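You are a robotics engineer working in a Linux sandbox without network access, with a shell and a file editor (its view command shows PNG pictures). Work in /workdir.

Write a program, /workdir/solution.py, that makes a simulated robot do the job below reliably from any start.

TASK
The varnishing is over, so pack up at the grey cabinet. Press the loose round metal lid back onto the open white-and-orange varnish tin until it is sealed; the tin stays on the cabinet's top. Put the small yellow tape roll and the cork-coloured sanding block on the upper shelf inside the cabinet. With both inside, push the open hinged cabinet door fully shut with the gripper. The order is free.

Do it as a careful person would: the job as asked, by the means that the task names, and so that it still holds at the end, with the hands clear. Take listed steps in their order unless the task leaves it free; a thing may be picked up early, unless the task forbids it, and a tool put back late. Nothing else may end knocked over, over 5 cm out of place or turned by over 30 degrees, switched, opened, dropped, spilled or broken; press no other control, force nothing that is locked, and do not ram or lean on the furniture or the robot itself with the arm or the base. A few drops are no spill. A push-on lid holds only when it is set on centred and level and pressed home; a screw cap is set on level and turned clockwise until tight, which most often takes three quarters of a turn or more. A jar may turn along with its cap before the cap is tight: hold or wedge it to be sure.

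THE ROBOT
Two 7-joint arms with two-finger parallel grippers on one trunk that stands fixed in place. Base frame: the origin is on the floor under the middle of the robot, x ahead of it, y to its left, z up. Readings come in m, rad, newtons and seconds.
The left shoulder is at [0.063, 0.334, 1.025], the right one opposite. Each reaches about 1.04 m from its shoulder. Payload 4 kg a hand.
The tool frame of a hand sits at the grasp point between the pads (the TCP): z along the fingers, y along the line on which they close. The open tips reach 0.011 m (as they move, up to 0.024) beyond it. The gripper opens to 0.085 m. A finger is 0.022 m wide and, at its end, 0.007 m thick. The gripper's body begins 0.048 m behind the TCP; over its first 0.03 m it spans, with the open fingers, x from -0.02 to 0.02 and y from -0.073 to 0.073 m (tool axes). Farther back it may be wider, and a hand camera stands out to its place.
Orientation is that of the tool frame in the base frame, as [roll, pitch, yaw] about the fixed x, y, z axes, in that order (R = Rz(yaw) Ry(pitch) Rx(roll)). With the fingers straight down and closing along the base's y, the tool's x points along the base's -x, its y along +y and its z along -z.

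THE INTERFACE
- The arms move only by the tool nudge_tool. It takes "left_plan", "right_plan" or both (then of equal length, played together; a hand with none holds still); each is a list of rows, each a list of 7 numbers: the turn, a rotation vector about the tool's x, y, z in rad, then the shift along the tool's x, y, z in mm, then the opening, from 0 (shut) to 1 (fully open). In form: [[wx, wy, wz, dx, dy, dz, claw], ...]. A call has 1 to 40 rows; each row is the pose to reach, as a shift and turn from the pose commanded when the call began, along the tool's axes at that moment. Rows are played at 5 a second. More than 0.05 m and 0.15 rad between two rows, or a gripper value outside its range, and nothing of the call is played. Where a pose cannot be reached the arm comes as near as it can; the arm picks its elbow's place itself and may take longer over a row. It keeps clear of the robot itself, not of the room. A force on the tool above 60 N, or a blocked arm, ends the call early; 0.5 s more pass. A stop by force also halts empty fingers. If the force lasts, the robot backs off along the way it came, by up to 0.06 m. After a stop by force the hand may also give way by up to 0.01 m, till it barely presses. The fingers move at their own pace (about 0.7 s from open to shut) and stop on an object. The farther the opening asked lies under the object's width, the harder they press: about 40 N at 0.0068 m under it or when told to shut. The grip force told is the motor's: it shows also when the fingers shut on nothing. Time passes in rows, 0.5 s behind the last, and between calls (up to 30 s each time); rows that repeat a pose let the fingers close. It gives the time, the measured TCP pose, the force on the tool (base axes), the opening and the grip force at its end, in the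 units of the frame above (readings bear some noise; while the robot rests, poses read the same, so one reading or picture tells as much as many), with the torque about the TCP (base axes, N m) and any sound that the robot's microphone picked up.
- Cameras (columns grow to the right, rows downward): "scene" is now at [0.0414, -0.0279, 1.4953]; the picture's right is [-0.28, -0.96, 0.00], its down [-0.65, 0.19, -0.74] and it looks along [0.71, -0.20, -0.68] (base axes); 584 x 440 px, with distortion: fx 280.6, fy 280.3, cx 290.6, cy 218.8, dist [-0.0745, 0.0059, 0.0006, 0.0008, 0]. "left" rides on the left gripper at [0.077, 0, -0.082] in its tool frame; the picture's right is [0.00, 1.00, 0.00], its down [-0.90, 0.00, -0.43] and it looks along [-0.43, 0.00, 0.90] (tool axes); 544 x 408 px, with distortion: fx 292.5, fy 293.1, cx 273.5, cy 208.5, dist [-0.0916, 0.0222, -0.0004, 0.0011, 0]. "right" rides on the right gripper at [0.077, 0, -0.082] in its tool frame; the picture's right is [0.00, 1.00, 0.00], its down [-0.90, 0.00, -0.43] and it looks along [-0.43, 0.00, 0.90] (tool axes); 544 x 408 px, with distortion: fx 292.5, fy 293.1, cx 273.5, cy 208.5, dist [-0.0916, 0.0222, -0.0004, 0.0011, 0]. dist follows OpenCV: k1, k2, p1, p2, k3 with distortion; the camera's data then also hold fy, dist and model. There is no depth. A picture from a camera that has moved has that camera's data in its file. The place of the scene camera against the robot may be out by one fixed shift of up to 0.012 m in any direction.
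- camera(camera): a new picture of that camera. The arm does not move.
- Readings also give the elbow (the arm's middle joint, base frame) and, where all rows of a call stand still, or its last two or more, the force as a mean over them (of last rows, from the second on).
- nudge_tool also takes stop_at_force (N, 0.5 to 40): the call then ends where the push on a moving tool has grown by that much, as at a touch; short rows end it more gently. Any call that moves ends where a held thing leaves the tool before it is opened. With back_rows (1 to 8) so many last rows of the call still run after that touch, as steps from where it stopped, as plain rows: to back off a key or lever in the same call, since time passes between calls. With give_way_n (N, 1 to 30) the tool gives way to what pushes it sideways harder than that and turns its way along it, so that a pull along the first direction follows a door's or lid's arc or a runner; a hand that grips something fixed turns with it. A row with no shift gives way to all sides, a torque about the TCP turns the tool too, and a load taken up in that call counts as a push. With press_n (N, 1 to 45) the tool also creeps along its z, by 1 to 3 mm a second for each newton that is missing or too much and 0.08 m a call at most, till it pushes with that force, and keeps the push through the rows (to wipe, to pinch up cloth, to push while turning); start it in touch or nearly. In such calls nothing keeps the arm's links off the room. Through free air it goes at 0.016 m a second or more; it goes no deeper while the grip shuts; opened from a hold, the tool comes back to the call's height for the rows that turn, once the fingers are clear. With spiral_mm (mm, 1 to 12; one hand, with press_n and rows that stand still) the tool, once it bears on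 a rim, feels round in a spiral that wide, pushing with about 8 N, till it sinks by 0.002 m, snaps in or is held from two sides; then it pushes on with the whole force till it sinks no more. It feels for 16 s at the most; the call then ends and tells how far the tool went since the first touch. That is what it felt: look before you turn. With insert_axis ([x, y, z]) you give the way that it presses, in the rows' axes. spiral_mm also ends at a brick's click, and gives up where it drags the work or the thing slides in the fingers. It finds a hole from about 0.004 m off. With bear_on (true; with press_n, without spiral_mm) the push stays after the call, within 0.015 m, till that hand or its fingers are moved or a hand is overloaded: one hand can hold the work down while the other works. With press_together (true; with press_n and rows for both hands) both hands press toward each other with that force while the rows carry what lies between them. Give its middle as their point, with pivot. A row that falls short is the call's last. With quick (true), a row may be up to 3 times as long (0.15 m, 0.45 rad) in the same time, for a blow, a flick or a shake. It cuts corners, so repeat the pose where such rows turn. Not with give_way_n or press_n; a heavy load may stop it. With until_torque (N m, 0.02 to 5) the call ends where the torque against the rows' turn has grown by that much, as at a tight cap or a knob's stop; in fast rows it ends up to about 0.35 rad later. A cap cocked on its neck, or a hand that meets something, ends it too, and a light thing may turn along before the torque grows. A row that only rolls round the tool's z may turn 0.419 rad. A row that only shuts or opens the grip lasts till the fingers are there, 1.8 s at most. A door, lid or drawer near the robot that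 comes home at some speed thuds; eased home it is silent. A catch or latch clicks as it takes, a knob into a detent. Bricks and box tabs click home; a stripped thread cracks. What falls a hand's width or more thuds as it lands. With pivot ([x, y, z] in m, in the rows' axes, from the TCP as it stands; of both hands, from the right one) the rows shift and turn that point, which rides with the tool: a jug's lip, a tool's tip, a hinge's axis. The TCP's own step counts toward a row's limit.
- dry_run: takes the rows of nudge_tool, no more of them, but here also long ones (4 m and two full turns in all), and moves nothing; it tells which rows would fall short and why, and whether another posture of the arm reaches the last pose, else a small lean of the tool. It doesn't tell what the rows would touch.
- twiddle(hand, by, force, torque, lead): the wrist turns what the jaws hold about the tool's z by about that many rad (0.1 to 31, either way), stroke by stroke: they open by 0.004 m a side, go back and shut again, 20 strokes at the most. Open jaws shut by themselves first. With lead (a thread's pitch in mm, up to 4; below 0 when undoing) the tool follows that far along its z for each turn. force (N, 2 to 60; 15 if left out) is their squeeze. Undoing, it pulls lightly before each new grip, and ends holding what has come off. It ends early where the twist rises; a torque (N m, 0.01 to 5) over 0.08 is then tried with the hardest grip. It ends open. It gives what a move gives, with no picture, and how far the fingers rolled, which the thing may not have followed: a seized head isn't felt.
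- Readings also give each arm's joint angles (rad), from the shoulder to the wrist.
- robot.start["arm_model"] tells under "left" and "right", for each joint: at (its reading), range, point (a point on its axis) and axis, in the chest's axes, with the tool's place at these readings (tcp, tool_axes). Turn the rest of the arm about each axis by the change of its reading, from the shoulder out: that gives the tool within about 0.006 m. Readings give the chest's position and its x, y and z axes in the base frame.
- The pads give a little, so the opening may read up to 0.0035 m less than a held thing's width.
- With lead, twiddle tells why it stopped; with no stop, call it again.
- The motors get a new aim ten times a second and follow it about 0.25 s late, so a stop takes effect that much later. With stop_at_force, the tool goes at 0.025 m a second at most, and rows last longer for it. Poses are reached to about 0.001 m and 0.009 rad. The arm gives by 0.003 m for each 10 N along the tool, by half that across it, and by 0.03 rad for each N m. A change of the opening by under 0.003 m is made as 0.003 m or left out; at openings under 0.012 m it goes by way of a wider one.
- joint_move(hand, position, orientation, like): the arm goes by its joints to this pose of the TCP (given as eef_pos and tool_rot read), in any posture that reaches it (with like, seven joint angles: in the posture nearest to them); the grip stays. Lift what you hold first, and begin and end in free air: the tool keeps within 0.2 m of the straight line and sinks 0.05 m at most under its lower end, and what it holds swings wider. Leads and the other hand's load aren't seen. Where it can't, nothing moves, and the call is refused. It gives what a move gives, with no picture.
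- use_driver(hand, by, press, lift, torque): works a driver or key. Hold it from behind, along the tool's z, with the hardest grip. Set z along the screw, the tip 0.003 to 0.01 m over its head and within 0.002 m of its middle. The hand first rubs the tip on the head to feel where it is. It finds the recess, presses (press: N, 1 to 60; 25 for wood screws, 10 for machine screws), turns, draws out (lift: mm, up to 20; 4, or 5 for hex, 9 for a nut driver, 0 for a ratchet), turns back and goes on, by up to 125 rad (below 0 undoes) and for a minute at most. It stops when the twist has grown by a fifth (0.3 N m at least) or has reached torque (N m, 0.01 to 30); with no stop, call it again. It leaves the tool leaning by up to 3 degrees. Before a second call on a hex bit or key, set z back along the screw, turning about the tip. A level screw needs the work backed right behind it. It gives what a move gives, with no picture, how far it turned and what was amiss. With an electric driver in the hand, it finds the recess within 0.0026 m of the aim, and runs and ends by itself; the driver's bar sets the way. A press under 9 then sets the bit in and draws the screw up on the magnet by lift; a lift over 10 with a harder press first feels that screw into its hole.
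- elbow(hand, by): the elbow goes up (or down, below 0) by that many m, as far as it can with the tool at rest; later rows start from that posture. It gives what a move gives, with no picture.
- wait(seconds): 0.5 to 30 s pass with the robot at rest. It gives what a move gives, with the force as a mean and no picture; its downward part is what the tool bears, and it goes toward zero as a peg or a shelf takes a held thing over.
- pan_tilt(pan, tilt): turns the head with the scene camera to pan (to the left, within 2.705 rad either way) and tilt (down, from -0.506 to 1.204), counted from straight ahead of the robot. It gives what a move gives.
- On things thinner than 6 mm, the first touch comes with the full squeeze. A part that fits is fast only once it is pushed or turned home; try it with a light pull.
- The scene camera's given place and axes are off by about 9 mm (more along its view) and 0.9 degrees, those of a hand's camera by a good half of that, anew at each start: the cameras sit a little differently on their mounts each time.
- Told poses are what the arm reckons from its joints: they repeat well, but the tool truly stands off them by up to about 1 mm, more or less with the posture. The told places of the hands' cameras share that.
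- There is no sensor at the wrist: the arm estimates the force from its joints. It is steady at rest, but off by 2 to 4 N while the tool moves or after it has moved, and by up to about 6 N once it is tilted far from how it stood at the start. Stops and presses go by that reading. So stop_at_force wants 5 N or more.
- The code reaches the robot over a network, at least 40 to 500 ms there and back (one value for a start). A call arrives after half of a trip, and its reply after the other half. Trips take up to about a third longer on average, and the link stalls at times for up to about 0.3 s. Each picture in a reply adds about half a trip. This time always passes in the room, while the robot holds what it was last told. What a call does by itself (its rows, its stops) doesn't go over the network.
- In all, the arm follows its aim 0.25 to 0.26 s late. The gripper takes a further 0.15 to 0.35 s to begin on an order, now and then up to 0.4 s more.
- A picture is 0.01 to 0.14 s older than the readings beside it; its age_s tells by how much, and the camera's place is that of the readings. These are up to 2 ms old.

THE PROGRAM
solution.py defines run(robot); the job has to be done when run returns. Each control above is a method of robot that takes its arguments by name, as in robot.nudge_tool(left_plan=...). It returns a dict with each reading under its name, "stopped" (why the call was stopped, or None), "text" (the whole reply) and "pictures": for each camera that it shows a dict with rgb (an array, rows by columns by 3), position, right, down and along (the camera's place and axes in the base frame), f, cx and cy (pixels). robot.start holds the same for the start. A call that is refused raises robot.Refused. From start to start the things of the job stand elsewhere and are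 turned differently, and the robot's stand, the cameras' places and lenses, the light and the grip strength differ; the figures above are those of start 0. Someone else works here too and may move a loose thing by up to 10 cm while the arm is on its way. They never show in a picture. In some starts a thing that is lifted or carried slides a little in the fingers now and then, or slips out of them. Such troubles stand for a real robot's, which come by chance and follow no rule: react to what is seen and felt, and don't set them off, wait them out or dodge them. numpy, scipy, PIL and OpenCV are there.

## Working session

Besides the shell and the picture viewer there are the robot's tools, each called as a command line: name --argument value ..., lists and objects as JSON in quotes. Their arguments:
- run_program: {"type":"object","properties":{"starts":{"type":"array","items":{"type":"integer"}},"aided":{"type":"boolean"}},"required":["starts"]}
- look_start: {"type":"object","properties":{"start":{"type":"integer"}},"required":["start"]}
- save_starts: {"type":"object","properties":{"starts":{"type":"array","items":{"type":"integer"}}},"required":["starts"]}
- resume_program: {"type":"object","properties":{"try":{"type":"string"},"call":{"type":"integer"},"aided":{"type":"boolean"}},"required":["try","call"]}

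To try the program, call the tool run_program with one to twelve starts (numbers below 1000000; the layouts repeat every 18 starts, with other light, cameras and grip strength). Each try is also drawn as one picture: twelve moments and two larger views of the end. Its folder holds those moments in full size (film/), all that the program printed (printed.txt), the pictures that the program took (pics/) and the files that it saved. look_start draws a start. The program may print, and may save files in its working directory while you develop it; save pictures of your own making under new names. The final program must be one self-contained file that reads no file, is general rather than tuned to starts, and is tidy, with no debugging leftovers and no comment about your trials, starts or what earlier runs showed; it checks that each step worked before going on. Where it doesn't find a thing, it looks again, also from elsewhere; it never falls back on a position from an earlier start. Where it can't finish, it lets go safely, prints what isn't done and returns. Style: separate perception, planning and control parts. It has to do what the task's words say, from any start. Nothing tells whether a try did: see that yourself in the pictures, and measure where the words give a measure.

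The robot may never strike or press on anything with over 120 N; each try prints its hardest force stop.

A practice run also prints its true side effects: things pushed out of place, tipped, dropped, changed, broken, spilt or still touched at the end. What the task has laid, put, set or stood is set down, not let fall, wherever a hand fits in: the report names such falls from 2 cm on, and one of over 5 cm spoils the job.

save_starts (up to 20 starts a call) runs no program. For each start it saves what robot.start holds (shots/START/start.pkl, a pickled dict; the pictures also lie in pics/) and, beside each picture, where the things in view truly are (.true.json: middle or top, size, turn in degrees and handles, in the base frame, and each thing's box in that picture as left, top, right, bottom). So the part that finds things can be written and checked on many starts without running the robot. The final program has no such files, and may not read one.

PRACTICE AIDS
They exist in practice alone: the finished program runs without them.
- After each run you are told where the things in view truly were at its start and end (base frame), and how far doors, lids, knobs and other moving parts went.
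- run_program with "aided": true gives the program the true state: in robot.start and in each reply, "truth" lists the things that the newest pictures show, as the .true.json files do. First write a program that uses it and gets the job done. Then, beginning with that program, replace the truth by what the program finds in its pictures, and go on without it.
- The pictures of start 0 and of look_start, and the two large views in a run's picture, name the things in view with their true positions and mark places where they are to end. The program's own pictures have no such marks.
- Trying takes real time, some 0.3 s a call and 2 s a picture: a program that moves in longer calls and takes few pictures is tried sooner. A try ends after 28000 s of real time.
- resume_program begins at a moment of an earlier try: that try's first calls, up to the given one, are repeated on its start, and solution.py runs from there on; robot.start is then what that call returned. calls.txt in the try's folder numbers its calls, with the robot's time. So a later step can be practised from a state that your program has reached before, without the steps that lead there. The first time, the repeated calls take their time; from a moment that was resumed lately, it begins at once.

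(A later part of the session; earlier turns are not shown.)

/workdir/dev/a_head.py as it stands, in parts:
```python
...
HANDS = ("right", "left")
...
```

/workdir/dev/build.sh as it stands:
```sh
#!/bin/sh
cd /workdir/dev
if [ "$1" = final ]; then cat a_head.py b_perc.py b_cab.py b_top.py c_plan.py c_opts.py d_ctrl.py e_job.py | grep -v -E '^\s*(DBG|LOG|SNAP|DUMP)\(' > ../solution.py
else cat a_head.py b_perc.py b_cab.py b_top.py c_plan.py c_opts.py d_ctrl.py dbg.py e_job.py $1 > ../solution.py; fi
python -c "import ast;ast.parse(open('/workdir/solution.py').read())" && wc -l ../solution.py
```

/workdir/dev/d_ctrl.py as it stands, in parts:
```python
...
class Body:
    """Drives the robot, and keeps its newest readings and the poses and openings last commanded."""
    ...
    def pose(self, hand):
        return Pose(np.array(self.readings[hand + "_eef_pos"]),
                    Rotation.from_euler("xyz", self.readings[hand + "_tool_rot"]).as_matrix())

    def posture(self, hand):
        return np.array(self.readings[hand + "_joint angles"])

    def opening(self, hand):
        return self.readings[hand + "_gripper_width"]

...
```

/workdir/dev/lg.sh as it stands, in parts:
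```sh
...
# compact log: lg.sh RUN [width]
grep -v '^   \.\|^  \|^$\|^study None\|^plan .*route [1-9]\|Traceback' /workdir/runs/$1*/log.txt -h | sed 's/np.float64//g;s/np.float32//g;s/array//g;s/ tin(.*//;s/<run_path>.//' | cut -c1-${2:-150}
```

run_program --starts '[36,37,38,39,40,41,42,43,44,45,46,47]'

```text
start 36: the program ran to its end; ended at 438 s after 152 calls; force stops 0; side effects: none; picture: runs/015_start36/film.png
truly, at the start (base frame, m): wood varnish tin middle [0.726, -0.083, 0.958], turned -153.0 degrees; insulating tape middle [0.921, -0.055, 0.909], turned 49.0 degrees; top grey cabinet shelf top [0.885, 0.0, 0.482], turned -90.0 degrees; sanding block middle [0.725, 0.286, 0.915], turned -143.0 degrees; right grey cabinet door middle [0.475, -0.371, 0.47], turned to 100.0 degrees (shut 0.0, open 105.0); lid middle [0.71, 0.041, 0.902], turned -90.0 degrees
truly, at the end (base frame, m): wood varnish tin middle [0.726, -0.083, 0.958], turned -153.0 degrees; insulating tape middle [0.764, -0.26, 0.491], turned 3.0 degrees; sanding block middle [0.798, -0.1, 0.497], turned -165.0 degrees; right grey cabinet door middle [0.657, -0.175, 0.47], turned to -0.0 degrees (shut 0.0, open 105.0)
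truly, parts that move: right grey cabinet door turns from 0 (shut) to 105 (open) degrees: 100 at the start, -0 to 100 on the way, -0 at the end; left grey cabinet door turns from 0 (shut) to 105 (open) degrees: 0 at the start, 0 to 0 on the way, 0 at the end
To get the tape on the upper shelf: the fingers missed it.
Done: the tape on the upper shelf.
Done: the block on the upper shelf.
Done: the door shut.
Done: the lid pressed onto the tin.

start 37: the program ran to its end; ended at 389 s after 152 calls; force stops 0; side effects: none; picture: runs/015_start37/film.png
truly, at the start (base frame, m): wood varnish tin middle [0.728, 0.001, 0.958], turned 168.0 degrees; insulating tape middle [0.735, 0.229, 0.909], turned 58.0 degrees; sanding block middle [0.424, 0.322, 0.915], turned 88.0 degrees; right grey cabinet door middle [0.668, -0.351, 0.47], turned to 100.0 degrees (shut 0.0, open 105.0); lid middle [0.518, 0.132, 0.902], turned -45.0 degrees; dustpan middle [0.617, 0.401, 0.932], turned -45.0 degrees
truly, at the end (base frame, m): wood varnish tin middle [0.73, 0.002, 0.958], turned 168.0 degrees; insulating tape middle [0.682, 0.049, 0.491], turned 114.0 degrees; top grey cabinet shelf top [0.697, 0.202, 0.482], turned -45.0 degrees; right grey cabinet door middle [0.659, -0.083, 0.47], turned to -0.0 degrees (shut 0.0, open 105.0)
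truly, parts that move: right grey cabinet door turns from 0 (shut) to 105 (open) degrees: 100 at the start, -0 to 100 on the way, -0 at the end; left grey cabinet door turns from 0 (shut) to 105 (open) degrees: 0 at the start, 0 to 0 on the way, 0 at the end; light switch rocker turns from -7 (shut) to 7 (open) degrees: 7 at the start, 7 to 7 on the way, 7 at the end
Done: the tape on the upper shelf.
Done: the block on the upper shelf.
Done: the door shut.
Done: the lid pressed onto the tin.

start 38: the program ran to its end; ended at 422 s after 161 calls; force stops 0; side effects: none; picture: runs/015_start38/film.png
truly, at the start (base frame, m): wood varnish tin middle [0.653, 0.077, 0.958], turned 8.0 degrees; insulating tape middle [0.57, 0.219, 0.909], turned 132.0 degrees; sanding block middle [0.398, 0.34, 0.915], turned -43.0 degrees; right grey cabinet door middle [0.598, -0.28, 0.47], turned to 100.0 degrees (shut 0.0, open 105.0); lid middle [0.44, 0.211, 0.902], turned -45.0 degrees; dustpan middle [0.539, 0.479, 0.932], turned -45.0 degrees
truly, at the end (base frame, m): wood varnish tin middle [0.653, 0.077, 0.958], turned 8.0 degrees; insulating tape middle [0.724, 0.003, 0.491], turned 163.0 degrees; top grey cabinet shelf top [0.626, 0.272, 0.482], turned -45.0 degrees; sanding block middle [0.666, 0.116, 0.497], turned -135.0 degrees; right grey cabinet door middle [0.588, -0.013, 0.47], turned to -0.0 degrees (shut 0.0, open 105.0)
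truly, parts that move: right grey cabinet door turns from 0 (shut) to 105 (open) degrees: 100 at the start, -0 to 100 on the way, -0 at the end; left grey cabinet door turns from 0 (shut) to 105 (open) degrees: 0 at the start, 0 to 0 on the way, 0 at the end
To get the tape on the upper shelf: it no longer lay where it was seen.
Done: the tape on the upper shelf.
Done: the block on the upper shelf.
Done: the door shut.
Done: the lid pressed onto the tin.

start 39: the program ran to its end; ended at 534 s after 211 calls; force stops 0; side effects: none; picture: runs/015_start39/film.png
truly, at the start (base frame, m): wood varnish tin middle [0.73, -0.431, 0.958], turned -126.0 degrees; insulating tape middle [0.929, -0.306, 0.909], turned 1.0 degrees; top grey cabinet shelf top [0.835, -0.35, 0.482], turned -90.0 degrees; sanding block middle [0.682, -0.083, 0.915], turned -172.0 degrees; right grey cabinet door middle [0.425, -0.721, 0.47], turned to 100.0 degrees (shut 0.0, open 105.0); lid middle [0.66, -0.201, 0.902], turned -90.0 degrees
truly, at the end (base frame, m): wood varnish tin middle [0.73, -0.431, 0.958], turned -126.0 degrees; right grey cabinet door middle [0.607, -0.525, 0.47], turned to -0.0 degrees (shut 0.0, open 105.0)
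truly, parts that move: right grey cabinet door turns from 0 (shut) to 105 (open) degrees: 100 at the start, -0 to 100 on the way, -0 at the end; left grey cabinet door turns from 0 (shut) to 105 (open) degrees: 0 at the start, 0 to 0 on the way, 0 at the end
To get the block on the upper shelf: the block was not found.
To get the lid pressed onto the tin: no way to reach it.
To get the block on the upper shelf: it no longer lay where it was seen.
Done: the tape on the upper shelf.
Done: the block on the upper shelf.
Done: the door shut.
Done: the lid pressed onto the tin.

start 40: the program ran to its end; ended at 436 s after 154 calls; force stops 0; side effects: none; picture: runs/015_start40/film.png
truly, at the start (base frame, m): wood varnish tin middle [0.66, 0.054, 0.958], turned 55.0 degrees; insulating tape middle [0.697, 0.317, 0.909], turned -75.0 degrees; sanding block middle [0.331, 0.29, 0.915], turned 124.0 degrees; right grey cabinet door middle [0.598, -0.28, 0.47], turned to 100.0 degrees (shut 0.0, open 105.0); lid middle [0.45, 0.2, 0.902], turned -45.0 degrees; dustpan middle [0.55, 0.469, 0.932], turned -45.0 degrees
truly, at the end (base frame, m): wood varnish tin middle [0.66, 0.054, 0.958], turned 55.0 degrees; insulating tape middle [0.638, 0.088, 0.491], turned -39.0 degrees; top grey cabinet shelf top [0.626, 0.272, 0.482], turned -45.0 degrees; right grey cabinet door middle [0.588, -0.013, 0.47], turned to -0.0 degrees (shut 0.0, open 105.0)
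truly, parts that move: right grey cabinet door turns from 0 (shut) to 105 (open) degrees: 100 at the start, -0 to 100 on the way, -0 at the end; left grey cabinet door turns from 0 (shut) to 105 (open) degrees: 0 at the start, 0 to 0 on the way, 0 at the end
To get the tape on the upper shelf: it no longer lay where it was seen.
Done: the tape on the upper shelf.
Done: the block on the upper shelf.
Done: the door shut.
Done: the lid pressed onto the tin.

start 41: the program ran to its end; ended at 449 s after 169 calls; force stops 0; side effects: none; picture: runs/015_start41/film.png
truly, at the start (base frame, m): wood varnish tin middle [0.739, 0.018, 0.958], turned 160.0 degrees; insulating tape middle [0.566, 0.194, 0.909], turned 39.0 degrees; top grey cabinet shelf top [0.626, 0.272, 0.482], turned -45.0 degrees; sanding block middle [0.391, 0.383, 0.915], turned -34.0 degrees; right grey cabinet door middle [0.598, -0.28, 0.47], turned to 100.0 degrees (shut 0.0, open 105.0); lid middle [0.431, 0.22, 0.902], turned -45.0 degrees
truly, at the end (base frame, m): wood varnish tin middle [0.739, 0.018, 0.958], turned 160.0 degrees; right grey cabinet door middle [0.588, -0.012, 0.47], turned to -0.0 degrees (shut 0.0, open 105.0)
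truly, parts that move: right grey cabinet door turns from 0 (shut) to 105 (open) degrees: 100 at the start, -0 to 100 on the way, -0 at the end; left grey cabinet door turns from 0 (shut) to 105 (open) degrees: 0 at the start, 0 to 0 on the way, 0 at the end
Done: the tape on the upper shelf.
Done: the block on the upper shelf.
Done: the door shut.
Done: the lid pressed onto the tin.

start 42: the program ran to its end; ended at 371 s after 148 calls; force stops 0; side effects: none; picture: runs/015_start42/film.png
truly, at the start (base frame, m): wood varnish tin middle [0.781, -0.01, 0.958], turned -7.0 degrees; insulating tape middle [0.803, 0.153, 0.909], turned 176.0 degrees; top grey cabinet shelf top [0.885, 0.0, 0.482], turned -90.0 degrees; sanding block middle [0.768, 0.325, 0.915], turned 34.0 degrees; right grey cabinet door middle [0.475, -0.371, 0.47], turned to 100.0 degrees (shut 0.0, open 105.0); lid middle [0.71, 0.129, 0.902], turned -90.0 degrees
truly, at the end (base frame, m): wood varnish tin middle [0.781, -0.01, 0.958], turned -7.0 degrees; insulating tape middle [0.799, -0.258, 0.491], turned 136.0 degrees; sanding block middle [0.768, -0.142, 0.497], turned -15.0 degrees; right grey cabinet door middle [0.657, -0.175, 0.47], turned to -0.0 degrees (shut 0.0, open 105.0)
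truly, parts that move: right grey cabinet door turns from 0 (shut) to 105 (open) degrees: 100 at the start, 0 to 100 on the way, -0 at the end; left grey cabinet door turns from 0 (shut) to 105 (open) degrees: 0 at the start, 0 to 0 on the way, 0 at the end
Done: the tape on the upper shelf.
Done: the block on the upper shelf.
Done: the door shut.
Done: the lid pressed onto the tin.

start 43: the program ran to its end; ended at 540 s after 194 calls; force stops 0; side effects: sanding block on the floor; sanding block was dropped, not set down; sanding block was let fall 84 cm into its place; picture: runs/015_start43/film.png
truly, at the start (base frame, m): wood varnish tin middle [0.655, 0.098, 0.958], turned 43.0 degrees; insulating tape middle [0.735, 0.339, 0.909], turned 50.0 degrees; top grey cabinet shelf top [0.626, 0.272, 0.482], turned -45.0 degrees; sanding block middle [0.402, 0.296, 0.915], turned 31.0 degrees; right grey cabinet door middle [0.598, -0.28, 0.47], turned to 100.0 degrees (shut 0.0, open 105.0); lid middle [0.463, 0.187, 0.902], turned -45.0 degrees
truly, at the end (base frame, m): wood varnish tin middle [0.655, 0.098, 0.958], turned 43.0 degrees; insulating tape middle [0.61, 0.117, 0.491], turned 69.0 degrees; top grey cabinet shelf top [0.626, 0.272, 0.482], turned -45.0 degrees; sanding block middle [0.481, -0.072, 0.015], turned 113.0 degrees; right grey cabinet door middle [0.598, -0.28, 0.47], turned to 100.0 degrees (shut 0.0, open 105.0)
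truly, parts that move: right grey cabinet door turns from 0 (shut) to 105 (open) degrees: 100 at the start, 100 to 100 on the way, 100 at the end; left grey cabinet door turns from 0 (shut) to 105 (open) degrees: 0 at the start, 0 to 0 on the way, 0 at the end
To get the block on the upper shelf: it slipped out of the fingers.
To get the block on the upper shelf: the block was not found on the top.
To get the block on the upper shelf: the block was not found on the top.
To get the block on the upper shelf: the block was not found on the top.
Done: the tape on the upper shelf.
Not done: the block on the upper shelf.
Not done: the door shut.
Done: the lid pressed onto the tin.

start 44: the program ran to its end; ended at 426 s after 162 calls; force stops 0; side effects: none; picture: runs/015_start44/film.png
truly, at the start (base frame, m): wood varnish tin middle [0.77, 0.133, 0.958], turned -149.0 degrees; insulating tape middle [0.572, 0.229, 0.909], turned -43.0 degrees; sanding block middle [0.42, 0.474, 0.915], turned 10.0 degrees; right grey cabinet door middle [0.668, -0.209, 0.47], turned to 100.0 degrees (shut 0.0, open 105.0); lid middle [0.473, 0.319, 0.902], turned -45.0 degrees
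truly, at the end (base frame, m): wood varnish tin middle [0.77, 0.133, 0.958], turned -149.0 degrees; insulating tape middle [0.68, 0.189, 0.491], turned -13.0 degrees; sanding block middle [0.794, 0.074, 0.497], turned 30.0 degrees; right grey cabinet door middle [0.659, 0.058, 0.47], turned to -0.0 degrees (shut 0.0, open 105.0)
truly, parts that move: right grey cabinet door turns from 0 (shut) to 105 (open) degrees: 100 at the start, 0 to 100 on the way, -0 at the end; left grey cabinet door turns from 0 (shut) to 105 (open) degrees: 0 at the start, 0 to 0 on the way, 0 at the end
Done: the tape on the upper shelf.
Done: the block on the upper shelf.
Done: the door shut.
Done: the lid pressed onto the tin.

start 45: the program ran to its end; ended at 432 s after 162 calls; force stops 0; side effects: none; picture: runs/015_start45/film.png
truly, at the start (base frame, m): wood varnish tin middle [0.803, 0.002, 0.958], turned -82.0 degrees; insulating tape middle [0.713, 0.095, 0.909], turned -165.0 degrees; top grey cabinet shelf top [0.696, 0.343, 0.482], turned -45.0 degrees; sanding block middle [0.407, 0.474, 0.915], turned -49.0 degrees; right grey cabinet door middle [0.668, -0.209, 0.47], turned to 100.0 degrees (shut 0.0, open 105.0); lid middle [0.542, 0.251, 0.902], turned -45.0 degrees; dustpan middle [0.641, 0.519, 0.932], turned -45.0 degrees
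truly, at the end (base frame, m): wood varnish tin middle [0.803, 0.002, 0.958], turned -82.0 degrees; insulating tape middle [0.767, 0.103, 0.491], turned -85.0 degrees; sanding block middle [0.681, 0.188, 0.497], turned 60.0 degrees; right grey cabinet door middle [0.659, 0.058, 0.47], turned to -0.0 degrees (shut 0.0, open 105.0)
truly, parts that move: right grey cabinet door turns from 0 (shut) to 105 (open) degrees: 100 at the start, -0 to 100 on the way, -0 at the end; left grey cabinet door turns from 0 (shut) to 105 (open) degrees: 0 at the start, 0 to 0 on the way, 0 at the end
To get the block on the upper shelf: it no longer lay where it was seen.
Done: the tape on the upper shelf.
Done: the block on the upper shelf.
Done: the door shut.
Done: the lid pressed onto the tin.

start 46: the program ran to its end; ended at 567 s after 230 calls; force stops 0; side effects: none; picture: runs/015_start46/film.png
truly, at the start (base frame, m): wood varnish tin middle [0.858, -0.091, 0.958], turned -96.0 degrees; insulating tape middle [0.907, 0.078, 0.909], turned -116.0 degrees; top grey cabinet shelf top [0.985, 0.0, 0.482], turned -90.0 degrees; sanding block middle [0.817, 0.278, 0.915], turned 151.0 degrees; right grey cabinet door middle [0.575, -0.371, 0.47], turned to 100.0 degrees (shut 0.0, open 105.0)
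truly, at the end (base frame, m): wood varnish tin middle [0.858, -0.091, 0.958], turned -96.0 degrees; sanding block middle [0.867, -0.098, 0.497], turned -165.0 degrees; right grey cabinet door middle [0.757, -0.175, 0.47], turned to -0.0 degrees (shut 0.0, open 105.0)
truly, parts that move: right grey cabinet door turns from 0 (shut) to 105 (open) degrees: 100 at the start, -0 to 100 on the way, -0 at the end; left grey cabinet door turns from 0 (shut) to 105 (open) degrees: 0 at the start, 0 to 0 on the way, 0 at the end
Done: the tape on the upper shelf.
Done: the block on the upper shelf.
Done: the door shut.
Done: the lid pressed onto the tin.

start 47: the program ran to its end; ended at 686 s after 241 calls; force stops 0; side effects: insulating tape d54 tipped; picture: runs/015_start47/film.png
truly, at the start (base frame, m): wood varnish tin middle [0.817, -0.021, 0.958], turned 43.0 degrees; insulating tape middle [0.779, 0.113, 0.909], turned -14.0 degrees; sanding block middle [0.412, 0.371, 0.915], turned 154.0 degrees; right grey cabinet door middle [0.739, -0.28, 0.47], turned to 100.0 degrees (shut 0.0, open 105.0); lid middle [0.588, 0.204, 0.902], turned -45.0 degrees; dustpan middle [0.687, 0.472, 0.932], turned -45.0 degrees
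truly, at the end (base frame, m): wood varnish tin middle [0.804, -0.053, 0.958], turned 49.0 degrees; insulating tape middle [0.783, 0.091, 0.513], turned -59.0 degrees; sanding block middle [0.412, 0.371, 0.915], turned 154.0 degrees; right grey cabinet door middle [0.739, -0.28, 0.47], turned to 100.0 degrees (shut 0.0, open 105.0)
truly, parts that move: right grey cabinet door turns from 0 (shut) to 105 (open) degrees: 100 at the start, 100 to 100 on the way, 100 at the end; left grey cabinet door turns from 0 (shut) to 105 (open) degrees: 0 at the start, 0 to 0 on the way, 0 at the end
To get the tape on the upper shelf: the fingers missed it.
To get the block on the upper shelf: it no longer lay where it was seen.
To get the block on the upper shelf: it no longer lay where it was seen.
To get the block on the upper shelf: it no longer lay where it was seen.
To get the block on the upper shelf: it no longer lay where it was seen.
To get the block on the upper shelf: it no longer lay where it was seen.
To get the block on the upper shelf: it no longer lay where it was seen.
To get the block on the upper shelf: it no longer lay where it was seen.
To get the block on the upper shelf: it no longer lay where it was seen.
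To get the block on the upper shelf: it no longer lay where it was seen.
To get the block on the upper shelf: it no longer lay where it was seen.
To get the block on the upper shelf: it no longer lay where it was seen.
To get the block on the upper shelf: it no longer lay where it was seen.
Done: the tape on the upper shelf.
Not done: the block on the upper shelf.
Not done: the door shut.
Done: the lid pressed onto the tin.
```

```bash
cd /workdir/runs; awk '/===== the block/{c++} c==1' 015_start43/log.txt | grep -v '^  File\|^    [a-z~^]' | sed 's/np.float64//g;s/array//g;s/ tin(.*//' | cut -c1-260 | head -50
```

```text
===== the block on the upper shelf right 0
plan 108 152 1.82 None [ 0.2855 -0.6104  0.713   1.8675 -2.7508 -1.7468  1.4502] route 2
   . l 155.6 swing<reach<park<work_with [ 0.3899 -0.0423  0.831 ] err [ 0.2 -0.3  1. ] 0.007 F [-0.5, 0.2, 0.6] w 0.0853 0.0 
   . l 159.4 swing<reach<park<work_with [0.3608 0.4089 1.17  ] err [-0.5  0.  -0.7] 0.003 F [0.8, -1.1, -0.6] w 0.0853 0.0 
   . l 162.1 swing<reach<park<work_with [0.1201 0.52   1.1202] err [0.1 0.  0.2] 0.005 F [-1.1, -0.4, 0.0] w 0.0853 0.0 
plan 264 281 0.98 None [ 0.4391  0.5979 -0.6676  1.3509 -0.0009  0.7925  0.6548] route 1
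   . r 165.9 swing<reach<face<find [ 0.5151 -0.2315  1.081 ] err [-0.3 -0.3 -0.4] 0.002 F [0.6, -1.8, -0.7] w 0.0853 0.1 
   . r 168.3 swing<reach<face<find [0.4013 0.2166 1.0441] err [-0.7 -0.6 -0.6] 0.007 F [1.7, -1.8, -0.6] w 0.0853 0.1 
study block (([0.4024, 0.2964, 0.9   ]), (0.96), (0.0019))
plan 264 165 1.13 None [ 0.9935  0.5644 -0.5473  1.3624  0.8891  1.0092 -1.2259] route 1
   . r 177.8 swing<reach<face<find [0.3348 0.2532 1.0444] err [-0.3  0.6 -0.3] 0.006 F [1.6, -1.6, -1.0] w 0.0853 0.1 
study block (([0.402, 0.296, 0.9  ]), (0.97), (0.0019))
leeway 0.0
grasp block right [30. 40. 50.] True
plan 6 11 0.41 ((0.5304663200350843), (0.8726646259971648)) [ 1.0422  0.7097 -0.4057  1.3011  1.0205  0.8747 -1.3329] route 1
   . r 184.0 swing<reach<pick<fetch [0.3988 0.2941 0.9921] err [ 0.3  0.1 -0.1] 0.004 F [0.9, -1.4, 0.5] w 0.0853 0.1 
study block (([0.4024, 0.2966, 0.9   ]), (0.96), (0.0014))
   . r 186.8 go<pick<fetch [0.3992 0.2941 0.9927] err [ 0.3 -0.4  0.5] 0.003 F [1.5, -2.4, -0.8] w 0.0853 0.1 
   . r 190.5 feel<pick<fetch [0.3988 0.2946 0.927 ] err [-0.1  0.1 -0.2] 0.003 F [0.5, -1.3, -0.8] w 0.0853 0.1 
   . r 193.1 grip<pick<fetch<run [0.3986 0.2947 0.927 ] err [-0.3  0.2 -0.2] 0.002 F [0.6, -1.0, -1.0] w 0.0619 24.8 
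   . r 194.8 rise<fetch<run [0.3993 0.2941 1.0127] err [ 0.4 -0.4  0.5] 0.002 F [0.0, -0.8, -1.6] w 0.0619 25.3 
plan 126 52 0.86 (([0.7237, 0.0052, 0.482 ]), (0.524618884203218)) [ 0.8255  1.4459  0.5211  2.0325  0.2953 -1.0407 -0.6586] route 3
   . r 202.3 swing<reach<put_on_shelf<fet [0.521  0.0053 0.9744] err [-2.3 27.9  4. ] 0.024 F [1.2, -1.6, -2.6] w 0.0283 1.9 heard: thud | stopped (right hand): the held thing left the tool; the commanded pose is now the measured one
TROUBLE Traceback (most recent call last):
           ~~~~~~~~^^
    (self.put_on_shelf if direct else self.put_on_top)(shape, pitch)
              ~~~~~~~~~~^^^^^^^^^^^^^^^^^^
       ~~~~~~~~~^^^^^^^^^^^^^^^^^^^
<run_path>.Slipped: it slipped out of the fingers

DUMP 1 
```

```bash
cd /workdir/runs && awk '/===== the block/{c++} c<=2' 015_start47/log.txt | grep -v '^  File\|^    [a-z~^]\|^study None' | sed 's/np.float64//g;s/array//g;s/ tin(.*//' | cut -c1-220 | tail -n +14 | head -120
```

```text
   . r 41.1 swing<reach<face<face_door [ 0.5449 -0.1544  1.0592] err [-0.3  0.2  0.4] 0.004 F [0.8, -0.5, -0.4] w 0.0852 0.2 
cabinet [0.5975 0.1061 0.    ] [ 44.8234 100.3834] 0.66033494
plan 214 423 1.77 None [-0.1468  0.7574 -0.7833  1.1654  0.0064  0.7526  0.7449] route 1
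   . r 56.5 swing<reach<face<find [ 0.7075 -0.0156  1.0674] err [ 0.1 -0.1 -0.1] 0.006 F [-0.1, -1.0, 0.8] w 0.0852 0.2 
study tape (([0.7798, 0.1142, 0.9   ]), (0.91), (0.0028))
plan 256 389 1.04 None [ 0.8387  0.8537  0.2679  0.7724  0.1799  1.0412 -0.7043] route 2
   . r 61.1 swing<reach<face<find [0.672  0.0799 1.0463] err [0.3 0.3 0.4] 0.005 F [0.8, -2.5, 1.2] w 0.0852 0.1 
   . r 65.3 swing<reach<face<find [0.7014 0.1024 1.0199] err [-0.  -0.2 -0.3] 0.005 F [-0.5, -2.0, 0.5] w 0.0852 0.1 
   . r 66.6 swing<reach<face<find [0.7001 0.1092 1.0334] err [ 0.4 -0.2 -0.3] 0.005 F [0.5, 0.1, -0.6] w 0.0852 0.0 
study tape (([0.7803, 0.1138, 0.9   ]), (0.91), (0.0019))
leeway 0.0
grasp tape right [30. 40. 50. 60.] True
plan 144 175 0.34 ((0.17453292519943295), (0.8726646259971648)) [ 0.7278  0.9681  0.196   0.7245  0.2002  0.8397 -0.5798] route 1
   . r 72.5 swing<reach<pick<fetch [0.7735 0.1131 0.9886] err [ 0.1  0.5 -0.6] 0.002 F [-0.3, -0.9, -0.7] w 0.0852 0.1 
study tape (([0.7793, 0.1137, 0.9   ]), (0.87), (0.0014))
   . r 75.4 go<pick<fetch [0.772  0.1121 0.9895] err [-0.5 -0.4  0.3] 0.001 F [-0.6, -0.8, -0.2] w 0.0852 0.1 
   . r 78.9 feel<pick<fetch [0.7724 0.1128 0.9235] err [-0.1  0.3 -0.7] 0.001 F [-1.0, -0.9, 0.0] w 0.0852 0.1 
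   . r 81.5 grip<pick<fetch<run [0.7726 0.1121 0.9256] err [ 0.1 -0.4  1.4] 0.004 F [-0.8, -1.6, 2.1] w 0.0 16.0 
   . r 83.8 grip<pick<fetch<run [0.7725 0.1121 0.9239] err [ 0.  -0.4 -0.3] 0.001 F [0.6, -1.0, -0.3] w 0.0852 0.0 
   . r 85.5 pick<fetch<run [0.7729 0.1125 0.9893] err [0.4 0.  0.1] 0.001 F [-0.6, -1.2, 0.1] w 0.0852 0.0 
TROUBLE Traceback (most recent call last):
           ~~~~~~~~^^
                                 ~~~~~~~~~^^^^^^^^^
<run_path>.Trouble: the fingers missed it

DUMP 1 
===== the tape on the upper shelf right 1
plan 223 437 1.2 None [ 0.3078  0.7768 -0.3299  0.9548  0.0638  0.8486  0.2921] route 2
   . r 87.6 swing<reach<face<find [0.7061 0.1723 1.0093] err [-0.3 -0.   0.4] 0.001 F [0.2, -1.1, -0.2] w 0.0852 0.0 
   . r 90.3 swing<reach<face<find [0.7234 0.056  1.0339] err [ 0.2 -0.2  0.2] 0.003 F [-0.8, -2.0, -1.1] w 0.0852 0.1 
study tape (([0.8612, 0.1242, 0.9   ]), (0.91), (0.0025))
plan 242 418 0.96 None [ 0.8701  0.9726  0.4086  0.7081  0.1953  0.884  -0.7952] route 2
   . r 94.1 swing<reach<face<find [0.7126 0.1005 1.0158] err [ 0.  -0.1  0.3] 0.005 F [-0.4, -0.5, 1.0] w 0.0852 0.1 
   . r 97.9 swing<reach<face<find [0.7623 0.1224 1.0184] err [0.1 0.3 0.4] 0.004 F [-0.8, -0.7, -0.2] w 0.0852 0.1 
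study tape (([0.8605, 0.1241, 0.9   ]), (0.9), (0.0021))
leeway 0.015
grasp tape left [30. 40. 50. 60.] True
plan 108 175 1.53 None [-0.4826 -0.3053  0.4643  1.5131  0.1427  1.8999 -0.0725] route 2
   . r 105.0 swing<reach<park<work_with [ 0.6135 -0.175   1.0977] err [-0.5  0.1  0.4] 0.003 F [-0.5, 0.4, -0.4] w 0.0852 0.1 
   . r 108.7 swing<reach<park<work_with [ 0.2083 -0.5478  1.2106] err [-0.8 -0.3  0.2] 0.006 F [-1.2, -0.9, -0.9] w 0.0852 0.1 
   . r 110.2 swing<reach<park<work_with [ 0.1196 -0.5197  1.2206] err [-0.4  0.3  0.6] 0.006 F [-1.7, -0.3, 0.9] w 0.0852 0.0 
plan 112 172 1.52 None [-0.8928 -0.3057 -0.7786  1.994  -0.5424  0.8323  0.5777] route 1
   . l 117.0 swing<reach<calibrate_on<cal [0.449  0.239  1.1088] err [0.1 0.1 0.5] 0.007 F [0.2, 2.8, 0.2] w 0.0852 0.0 
   . l 120.3 go<calibrate_on<calibrate [0.5367 0.3038 1.0099] err [ 0.7 -0.5 -0.1] 0.003 F [0.5, 1.5, 0.7] w 0.0852 0.0 
   . l 123.6 go<calibrate_on<calibrate [0.4959 0.14   1.0102] err [ 0.6 -0.3  0.2] 0.004 F [-0.6, 1.8, 0.9] w 0.0852 0.0 
   . l 128.0 go<calibrate_on<calibrate [0.5159 0.2221 1.01  ] err [ 0.2 -0.2  0. ] 0.002 F [-0.2, 2.2, 0.3] w 0.0852 0.1 
   . l 130.9 go<calibrate_on<calibrate [0.4486 0.2393 1.1083] err [-0.3  0.4  0. ] 0.001 F [-0.2, 2.0, 0.1] w 0.0852 0.1 
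calibration 5 [-0.0038  0.0024  0.0088  0.0047  0.0042 -0.0079] [0.5881 0.2043 0.9035] 0.23298186805206456
plan 144 10 3.38 ((0.3490658503988659), (0.8726646259971648)) [ 0.3781  1.0062 -0.1663  0.6528  0.7175  1.0529 -1.007 ] route 1
   . l 142.9 swing<reach<pick<fetch [0.8543 0.1214 0.9887] err [ 0.3 -0.3 -0.5] 0.004 F [-0.2, 2.3, -0.1] w 0.0852 0.1 
study tape (([0.8589, 0.1231, 0.9   ]), (0.89), (0.0014))
   . l 145.7 go<pick<fetch [0.8526 0.1203 0.9898] err [ 0.2 -0.4  0.6] 0.004 F [-1.0, 1.8, -0.1] w 0.0852 0.0 
   . l 149.1 feel<pick<fetch [0.8525 0.1206 0.9244] err [ 0.1 -0.1  0.2] 0.004 F [-1.2, 1.7, 1.4] w 0.0852 0.0 
   . l 151.5 grip<pick<fetch<run [0.8525 0.1205 0.9246] err [ 0.1 -0.2  0.4] 0.004 F [-0.5, 1.9, 3.9] w 0.0615 21.5 
   . l 153.2 rise<fetch<run [0.8522 0.1203 1.0088] err [-0.2 -0.4 -0.4] 0.005 F [-0.7, 1.7, 0.5] w 0.0615 21.5 
plan 126 31 0.81 (([0.7778, 0.0879, 0.482 ]), (0.5205158538768495)) [ 0.9835  1.4429  0.1986  1.1823  0.8948  0.6593 -2.2456] route 2
   . l 156.8 swing<reach<put_on_shelf<fet [ 0.7418 -0.0709  1.0904] err [-0.3 -0.7 -1.1] 0.005 F [0.2, 2.0, 0.8] w 0.0615 21.5 
   . l 161.9 swing<reach<put_on_shelf<fet [ 0.597  -0.0163  0.5722] err [ 0.4 -0.3  1. ] 0.008 F [-0.5, 0.8, 1.0] w 0.06 21.4 
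   . l 164.6 go<put_on_shelf<fetch [0.7716 0.0848 0.5513] err [-0.1  0.4  0.1] 0.002 F [-0.4, 0.7, 0.2] w 0.06 20.7 
   . l 167.7 feel<set_down<put_on_shelf [0.7754 0.0829 0.5197] err [ 3.7 -1.5 15.5] 0.007 F [-0.5, 0.6, 1.6] w 0.06 21.1 stopped in row 11 (left hand): force; 
   . l 169.6 feel<set_down<put_on_shelf [0.7754 0.082  0.5196] err [ 3.7 -2.4 15.4] 0.011 F [-0.5, 0.4, 0.8] w 0.06 20.9 stopped in row 4 (left hand): force; 
   . l 171.7 grip<set_down<put_on_shelf<f [0.7756 0.0831 0.5197] err [0.2 1.1 0.1] 0.01 F [-1.0, 1.2, 0.0] w 0.0852 0.0 
   . l 173.2 set_down<put_on_shelf<fetch [0.7722 0.0856 0.5515] err [0.5 1.2 0.3] 0.008 F [-1.3, 2.0, -0.2] w 0.0852 0.0 
   . l 175.8 put_on_shelf<fetch<run [ 0.5975 -0.0154  0.5739] err [0.9 0.6 2.7] 0.005 F [-0.6, 2.5, 1.3] w 0.0852 0.0 
shelf tape None
plan 99 200 1.77 None [ 1.2019  1.4477  0.4223  1.3414  1.0036  0.6565 -2.4955] route 1
   . l 178.6 swing<reach<face<seen_on_she [ 0.594  -0.0019  0.6262] err [ 0.3 -0.1  0.8] 0.003 F [-2.3, 2.1, 0.0] w 0.0852 0.0 
shelf tape None
plan 120 234 0.59 None [ 1.2235  1.4466  0.4542  1.3862  1.0282  0.6058 -2.5315] route 1
   . l 181.0 swing<reach<face<seen_on_she [0.5915 0.0024 0.6258] err [-0.1 -0.2  0.4] 0.003 F [-1.7, -0.1, 0.5] w 0.0852 0.2 
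shelf tape None
plan 86 135 2.71 None [ 1.1989  1.4575  0.4257  1.296   0.9382  0.6858 -2.4404] route 1
   . l 183.1 swing<reach<face<seen_on_she [ 0.5957 -0.0069  0.6253] err [-0.1 -0.8 -0.1] 0.001 F [-0.9, 2.9, 0.6] w 0.0852 0.0 
shelf tape None
===== the block on the upper shelf right 0
plan 108 164 1.76 None [-0.8677 -0.2992  0.2617  1.8551  0.0764  1.5762 -2.023 ] route 2
   . l 189.2 swing<reach<park<work_with [0.3763 0.1234 0.9452] err [ 0.3  0.2 -0.1] 0.004 F [-1.6, 1.4, 0.6] w 0.0852 0.1 
   . l 194.1 swing<reach<park<work_with [0.1897 0.5222 1.1013] err [ 0.6 -0.9  0.2] 0.004 F [0.0, 0.2, -1.0] w 0.0852 0.0 
   . l 195.9 swing<reach<park<work_with [0.1198 0.5196 1.1204] err [-0.2 -0.4  0.4] 0.004 F [-0.6, 2.2, 0.1] w 0.0852 0.1 
plan 264 338 1.0 None [ 0.6143  0.7537 -0.609   1.0483  0.0689  0.9192  0.6084] route 1
   . r 199.5 swing<reach<face<find [ 0.5531 -0.2531  1.1444] err [-0.3 -1.1 -0.4] 0.002 F [-1.6, -0.5, -0.4] w 0.0852 0.0 
   . r 202.6 swing<reach<face<find [0.4147 0.2918 1.0449] err [-0.4 -0.6  0.2] 0.005 F [0.7, -1.3, 1.6] w 0.0852 0.0 
study block (([0.4124, 0.3711, 0.9   ]), (0.98), (0.0019))
plan 264 152 1.04 None [ 1.068   0.7333 -0.5493  1.0639  0.9042  1.1036 -1.1039] route 1
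   . r 210.5 swing<reach<face<find [0.3466 0.3251 1.045 ] err [-0.   0.   0.3] 0.005 F [1.4, -0.7, 0.3] w 0.0852 0.1 
study block (([0.4119, 0.3713, 0.9   ]), (0.97), (0.0019))
leeway 0.015
grasp block left [30. 40.] True
plan 108 171 1.69 None [ 2.7507  0.3398 -2.5258  1.8338  0.1936  1.5882 -1.1116] route None
plan 108 171 1.71 None [-0.4826 -0.3053  0.4643  1.5131  0.1427  1.8999 -0.0725] route 1
   . r 225.6 swing<reach<park<work_with [ 0.5495 -0.2829  1.1825] err [ 0.5 -0.6  0.2] 0.004 F [-0.9, 0.2, -0.7] w 0.0852 0.0 
   . r 228.8 swing<reach<park<work_with [ 0.1194 -0.5198  1.2202] err [-0.6  0.2  0.2] 0.002 F [-0.2, 0.0, 0.2] w 0.0852 0.1 
plan 4 3 3.18 ((2.6821772821655356), (0.6981317007977318)) [ 0.3197  0.7796  0.3975  1.2772  0.1404  1.9013 -2.6062] route 1
   . l 233.1 swing<reach<pick<fetch [0.4172 0.369  0.9911] err [ 0.9 -0.2 -0.1] 0.002 F [-2.0, 1.5, 0.3] w 0.0852 0.1 
study block None
TROUBLE Traceback (most recent call last):
           ~~~~~~~~^^
                                 ~~~~~~~~~^^^^^^^^^
<run_path>.Trouble: it no longer lay where it was seen

DUMP 2 
===== the block on the upper shelf right 1
plan 264 248 1.14 None [ 0.7894 -0.2717  0.1105  2.2748  0.7159  1.0655 -1.6176] route 1
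   . l 238.2 swing<reach<face<find [0.3456 0.3258 1.0451] err [-0.1 -0.1  0.4] 0.002 F [-0.4, 1.0, 1.2] w 0.0852 0.1 
study block (([0.4116, 0.3705, 0.9   ]), (0.92), (0.0019))
plan 264 290 1.06 None [ 1.3052 -1.1096  0.6547  2.2761  0.8382  1.2628 -0.4117] route 1
   . l 244.6 swing<reach<face<find [0.3376 0.4015 1.0449] err [-0.1 -0.4  0.2] 0.004 F [0.0, 2.1, 1.5] w 0.0852 0.2 
study block (([0.4112, 0.3728, 0.9   ]), (0.91), (0.0019))
leeway 0.015
grasp block left [30. 40.] True
plan 4 2 5.6 ((2.6866993585697947), (0.6981317007977318)) [ 0.4548  0.8293  0.6857  1.2869  0.029   1.8882 -2.4473] route 1
   . l 253.0 swing<reach<pick<fetch [0.4162 0.3708 0.9916] err [0.6 0.1 0.4] 0.005 F [-1.7, -0.2, -0.5] w 0.0852 0.0 
study block None
TROUBLE Traceback (most recent call last):
           ~~~~~~~~^^
                                 ~~~~~~~~~^^^^^^^^^
<run_path>.Trouble: it no longer lay where it was seen

DUMP 3 
```

```bash
cd /workdir/runs && grep -o '^study [a-zA-Z]*\|tin([^)]*)' 015_start47/log.txt | paste - - | head -40 | awk '{printf "%s | ",$0} NR%3==0{print ""}'; grep -n -E ' (15[0-9]|16[0-9])\.[0-9] s' 015_start47/calls.txt;  grep -n -E ' (19[0-9]|20[0-9])\.[0-9] s' 015_start43/calls.txt; ls 015_start47/pics/*.png | tr '\n' ' ' | sed "s#015_start47/pics/##g"; ls 015_start47/film
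```

```text
tin(0.810 -0.032 160 s0.90 d49)	study None | tin(0.810 -0.032 160 s0.90 d49)	study None | tin(0.810 -0.032 160 s0.90 d49)	study None | 
tin(0.810 -0.032 160 s0.90 d49)	study None | tin(0.810 -0.032 160 s0.90 d49)	study None | tin(0.817 -0.022 81 s0.91 d12)	study None | 
tin(0.817 -0.022 81 s0.91 d12)	study tape | tin(0.819 -0.021 121 s0.85 d2)	study tape | tin(0.819 -0.021 121 s0.85 d2)	study tape | 
tin(0.819 -0.021 121 s0.85 d2)	study tape | tin(0.819 -0.021 121 s0.85 d2)	study tape | tin(0.819 -0.021 121 s0.85 d2)	study None | 
tin(0.819 -0.021 121 s0.85 d2)	study None | tin(0.819 -0.021 121 s0.85 d2)	study None | tin(0.819 -0.021 121 s0.85 d2)	study None | 
tin(0.819 -0.021 121 s0.85 d2)	study None | tin(0.819 -0.021 121 s0.85 d2)	study tape | tin(0.819 -0.021 121 s0.85 d2)	study block | 
tin(0.819 -0.021 121 s0.85 d2)	study block | tin(0.819 -0.021 121 s0.85 d2)	study block | tin(0.819 -0.021 121 s0.85 d2)	study block | 
tin(0.819 -0.021 121 s0.85 d2)	study block | tin(0.819 -0.021 121 s0.85 d2)	study block | tin(0.819 -0.021 121 s0.85 d2)	study block | 
tin(0.819 -0.021 121 s0.85 d2)	study block | tin(0.819 -0.021 121 s0.85 d2)	study block | tin(0.819 -0.021 121 s0.85 d2)	study block | 
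tin(0.819 -0.021 121 s0.85 d2)	study block | tin(0.819 -0.021 121 s0.85 d2)	study block | tin(0.819 -0.021 121 s0.85 d2)	study block | 
tin(0.819 -0.021 121 s0.85 d2)	study block | tin(0.819 -0.021 121 s0.85 d2)	study block | tin(0.819 -0.021 121 s0.85 d2)	study tin | 
tin(0.804 -0.053 76 s0.97 d2)	study lid | tin(0.804 -0.053 76 s0.97 d2)	study lid | tin(0.804 -0.053 76 s0.97 d2)	study block | 
tin(0.804 -0.053 76 s0.97 d2)	study block | tin(0.804 -0.053 76 s0.97 d2)	study block | tin(0.804 -0.053 76 s0.97 d2)	study block | 
tin(0.804 -0.053 76 s0.97 d2)	study block | 50:50 151.5 s nudge_tool
51:51 153.2 s nudge_tool
52:52 156.8 s joint_move
53:53 161.9 s joint_move
54:54 164.6 s nudge_tool
55:55 167.7 s nudge_tool
56:56 169.6 s nudge_tool
59:59 190.5 s nudge_tool
60:60 193.1 s nudge_tool
61:61 194.8 s nudge_tool
62:62 202.3 s joint_move
63:63 204.8 s nudge_tool
000_left.png 000_right.png 000_scene.png 005_right.png 007_right.png 010_right.png 012_right.png 015_right.png 018_right.png 021_right.png 026_right.png 029_right.png 039_right.png 044_right.png 051_left.png 053_left.png 056_left.png 058_left.png 061_left.png 064_left.png 080_left.png 082_left.png 085_left.png 087_left.png 094_right.png 097_right.png 102_left.png 105_left.png 107_left.png 110_left.png 112_left.png 114_left.png 117_left.png 119_left.png 121_left.png 124_left.png 126_left.png 127_scene.png 129_left.png 133_left.png 137_right.png 140_right.png 142_right.png 152_right.png 155_right.png 164_right.png 173_right.png 184_right.png 198_left.png 200_left.png 201_scene.png 203_left.png 205_left.png 207_left.png 208_scene.png 210_left.png 212_left.png 214_left.png 216_left.png 219_left.png 221_left.png 223_left.png 225_left.png 227_left.png 230_left.png 233_left.png 235_left.png 237_left.png 238_scene.png 240_left.png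 241_scene.png 244_left.png 246_left.png 251_right.png 253_right.png 257_left.png 259_left.png 261_left.png 264_left.png 267_left.png 269_left.png 271_left.png 274_left.png 276_left.png 279_left.png 281_left.png 00_0s.png
01_35s.png
02_79s.png
03_105s.png
04_143s.png
05_181s.png
06_253s.png
07_312s.png
08_389s.png
09_464s.png
10_569s.png
11_686s.png
```

View /workdir/runs/015_start47/film.png

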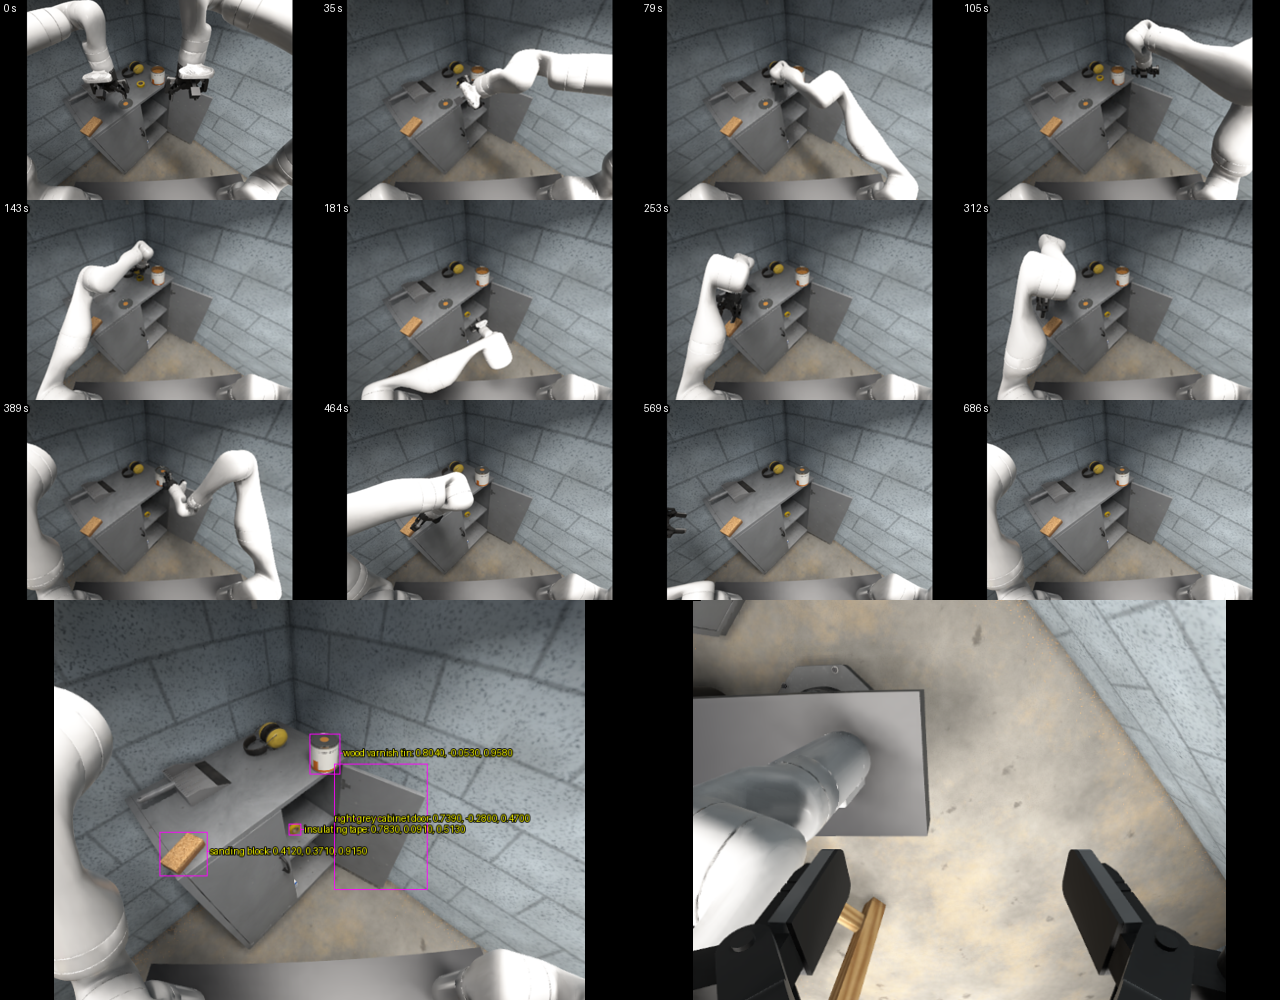

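```bash
cd /workdir/dev && cat > e7.py <<'EOF'

def run(robot):
    b=Body(robot)
    for h in HANDS: print(h,b.posture(h).tolist(),b.pose(h).p,b.opening(h))
    for c in ('scene','left'):
        r=robot.camera(camera=c)
        for t in r['truth']: print(c,t['name'],t['centre'],t.get('tilt'))
EOF
./build.sh e7.py
```

```text
1949 ../solution.py
```

resume_program --try "015_start47" --call 51 --aided true

```text
start 47: the program ran to its end; ended at 154 s after 2 calls; force stops 0; side effects: insulating tape d54 is still touched; picture: runs/016_start47/film.png
truly, at the start (base frame, m): wood varnish tin middle [0.817, -0.021, 0.958], turned 43.0 degrees; insulating tape middle [0.779, 0.113, 0.909], turned -14.0 degrees; sanding block middle [0.412, 0.371, 0.915], turned 154.0 degrees; right grey cabinet door middle [0.739, -0.28, 0.47], turned to 100.0 degrees (shut 0.0, open 105.0); lid middle [0.588, 0.204, 0.902], turned -45.0 degrees; dustpan middle [0.687, 0.472, 0.932], turned -45.0 degrees
truly, at the end (base frame, m): wood varnish tin middle [0.817, -0.021, 0.958], turned 43.0 degrees; insulating tape middle [0.86, 0.124, 0.994], turned -15.0 degrees; sanding block middle [0.412, 0.371, 0.915], turned 154.0 degrees; right grey cabinet door middle [0.739, -0.28, 0.47], turned to 100.0 degrees (shut 0.0, open 105.0); ear defenders middle [0.949, 0.197, 0.941], turned 35.0 degrees; lid middle [0.588, 0.204, 0.902], turned -45.0 degrees; dustpan middle [0.687, 0.472, 0.932], turned -45.0 degrees
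truly, parts that move: right grey cabinet door turns from 0 (shut) to 105 (open) degrees: 100 at the start, 100 to 100 on the way, 100 at the end
right [-0.485, -0.305, 0.463, 1.513, 0.143, 1.901, -0.073] [ 0.1203 -0.5201  1.2201] 0.0852
left [0.386, 0.997, -0.15, 0.607, 0.679, 1.094, -0.963] [0.852  0.1203 1.0086] 0.0615
scene wood varnish tin [0.817, -0.021, 0.958] 0
scene insulating tape [0.86, 0.124, 0.994] 0
scene sanding block [0.412, 0.371, 0.915] 0
scene right grey cabinet door [0.739, -0.28, 0.47] None
scene ear defenders [0.949, 0.197, 0.941] 0
scene lid [0.588, 0.204, 0.902] 0
scene dustpan [0.687, 0.472, 0.932] 0
left wood varnish tin [0.817, -0.021, 0.958] 0
left insulating tape [0.86, 0.124, 0.994] 0
left sanding block [0.412, 0.371, 0.915] 0
left right grey cabinet door [0.739, -0.28, 0.47] None
left ear defenders [0.949, 0.197, 0.941] 0
left lid [0.588, 0.204, 0.902] 0
left dustpan [0.687, 0.472, 0.932] 0
```

resume_program --try "015_start47" --call 52 --aided true

```text
start 47: the program ran to its end; ended at 158 s after 2 calls; force stops 0; side effects: insulating tape d54 is still touched; picture: runs/017_start47/film.png
truly, at the start (base frame, m): wood varnish tin middle [0.817, -0.021, 0.958], turned 43.0 degrees; insulating tape middle [0.779, 0.113, 0.909], turned -14.0 degrees; sanding block middle [0.412, 0.371, 0.915], turned 154.0 degrees; right grey cabinet door middle [0.739, -0.28, 0.47], turned to 100.0 degrees (shut 0.0, open 105.0); lid middle [0.588, 0.204, 0.902], turned -45.0 degrees; dustpan middle [0.687, 0.472, 0.932], turned -45.0 degrees
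truly, at the end (base frame, m): wood varnish tin middle [0.801, -0.054, 0.958], turned 49.0 degrees; insulating tape middle [0.75, -0.07, 1.075], turned -15.0 degrees; right grey cabinet door middle [0.739, -0.28, 0.47], turned to 100.0 degrees (shut 0.0, open 105.0); ear defenders middle [0.949, 0.197, 0.941], turned 35.0 degrees; lid middle [0.588, 0.204, 0.902], turned -45.0 degrees
truly, parts that move: right grey cabinet door turns from 0 (shut) to 105 (open) degrees: 100 at the start, 100 to 100 on the way, 100 at the end
right [-0.485, -0.305, 0.463, 1.513, 0.143, 1.901, -0.073] [ 0.1203 -0.52    1.2201] 0.0852
left [0.661, 0.923, -0.154, 0.473, 0.599, 1.288, -1.173] [ 0.7418 -0.0708  1.0902] 0.0615
scene wood varnish tin [0.801, -0.054, 0.958] 0
scene insulating tape [0.75, -0.07, 1.075] 12
scene right grey cabinet door [0.739, -0.28, 0.47] None
scene ear defenders [0.949, 0.197, 0.941] 0
scene lid [0.588, 0.204, 0.902] 0
left wood varnish tin [0.801, -0.054, 0.958] 0
left insulating tape [0.75, -0.07, 1.075] 12
left right grey cabinet door [0.739, -0.28, 0.47] None
left ear defenders [0.949, 0.197, 0.941] 0
left lid [0.588, 0.204, 0.902] 0
```

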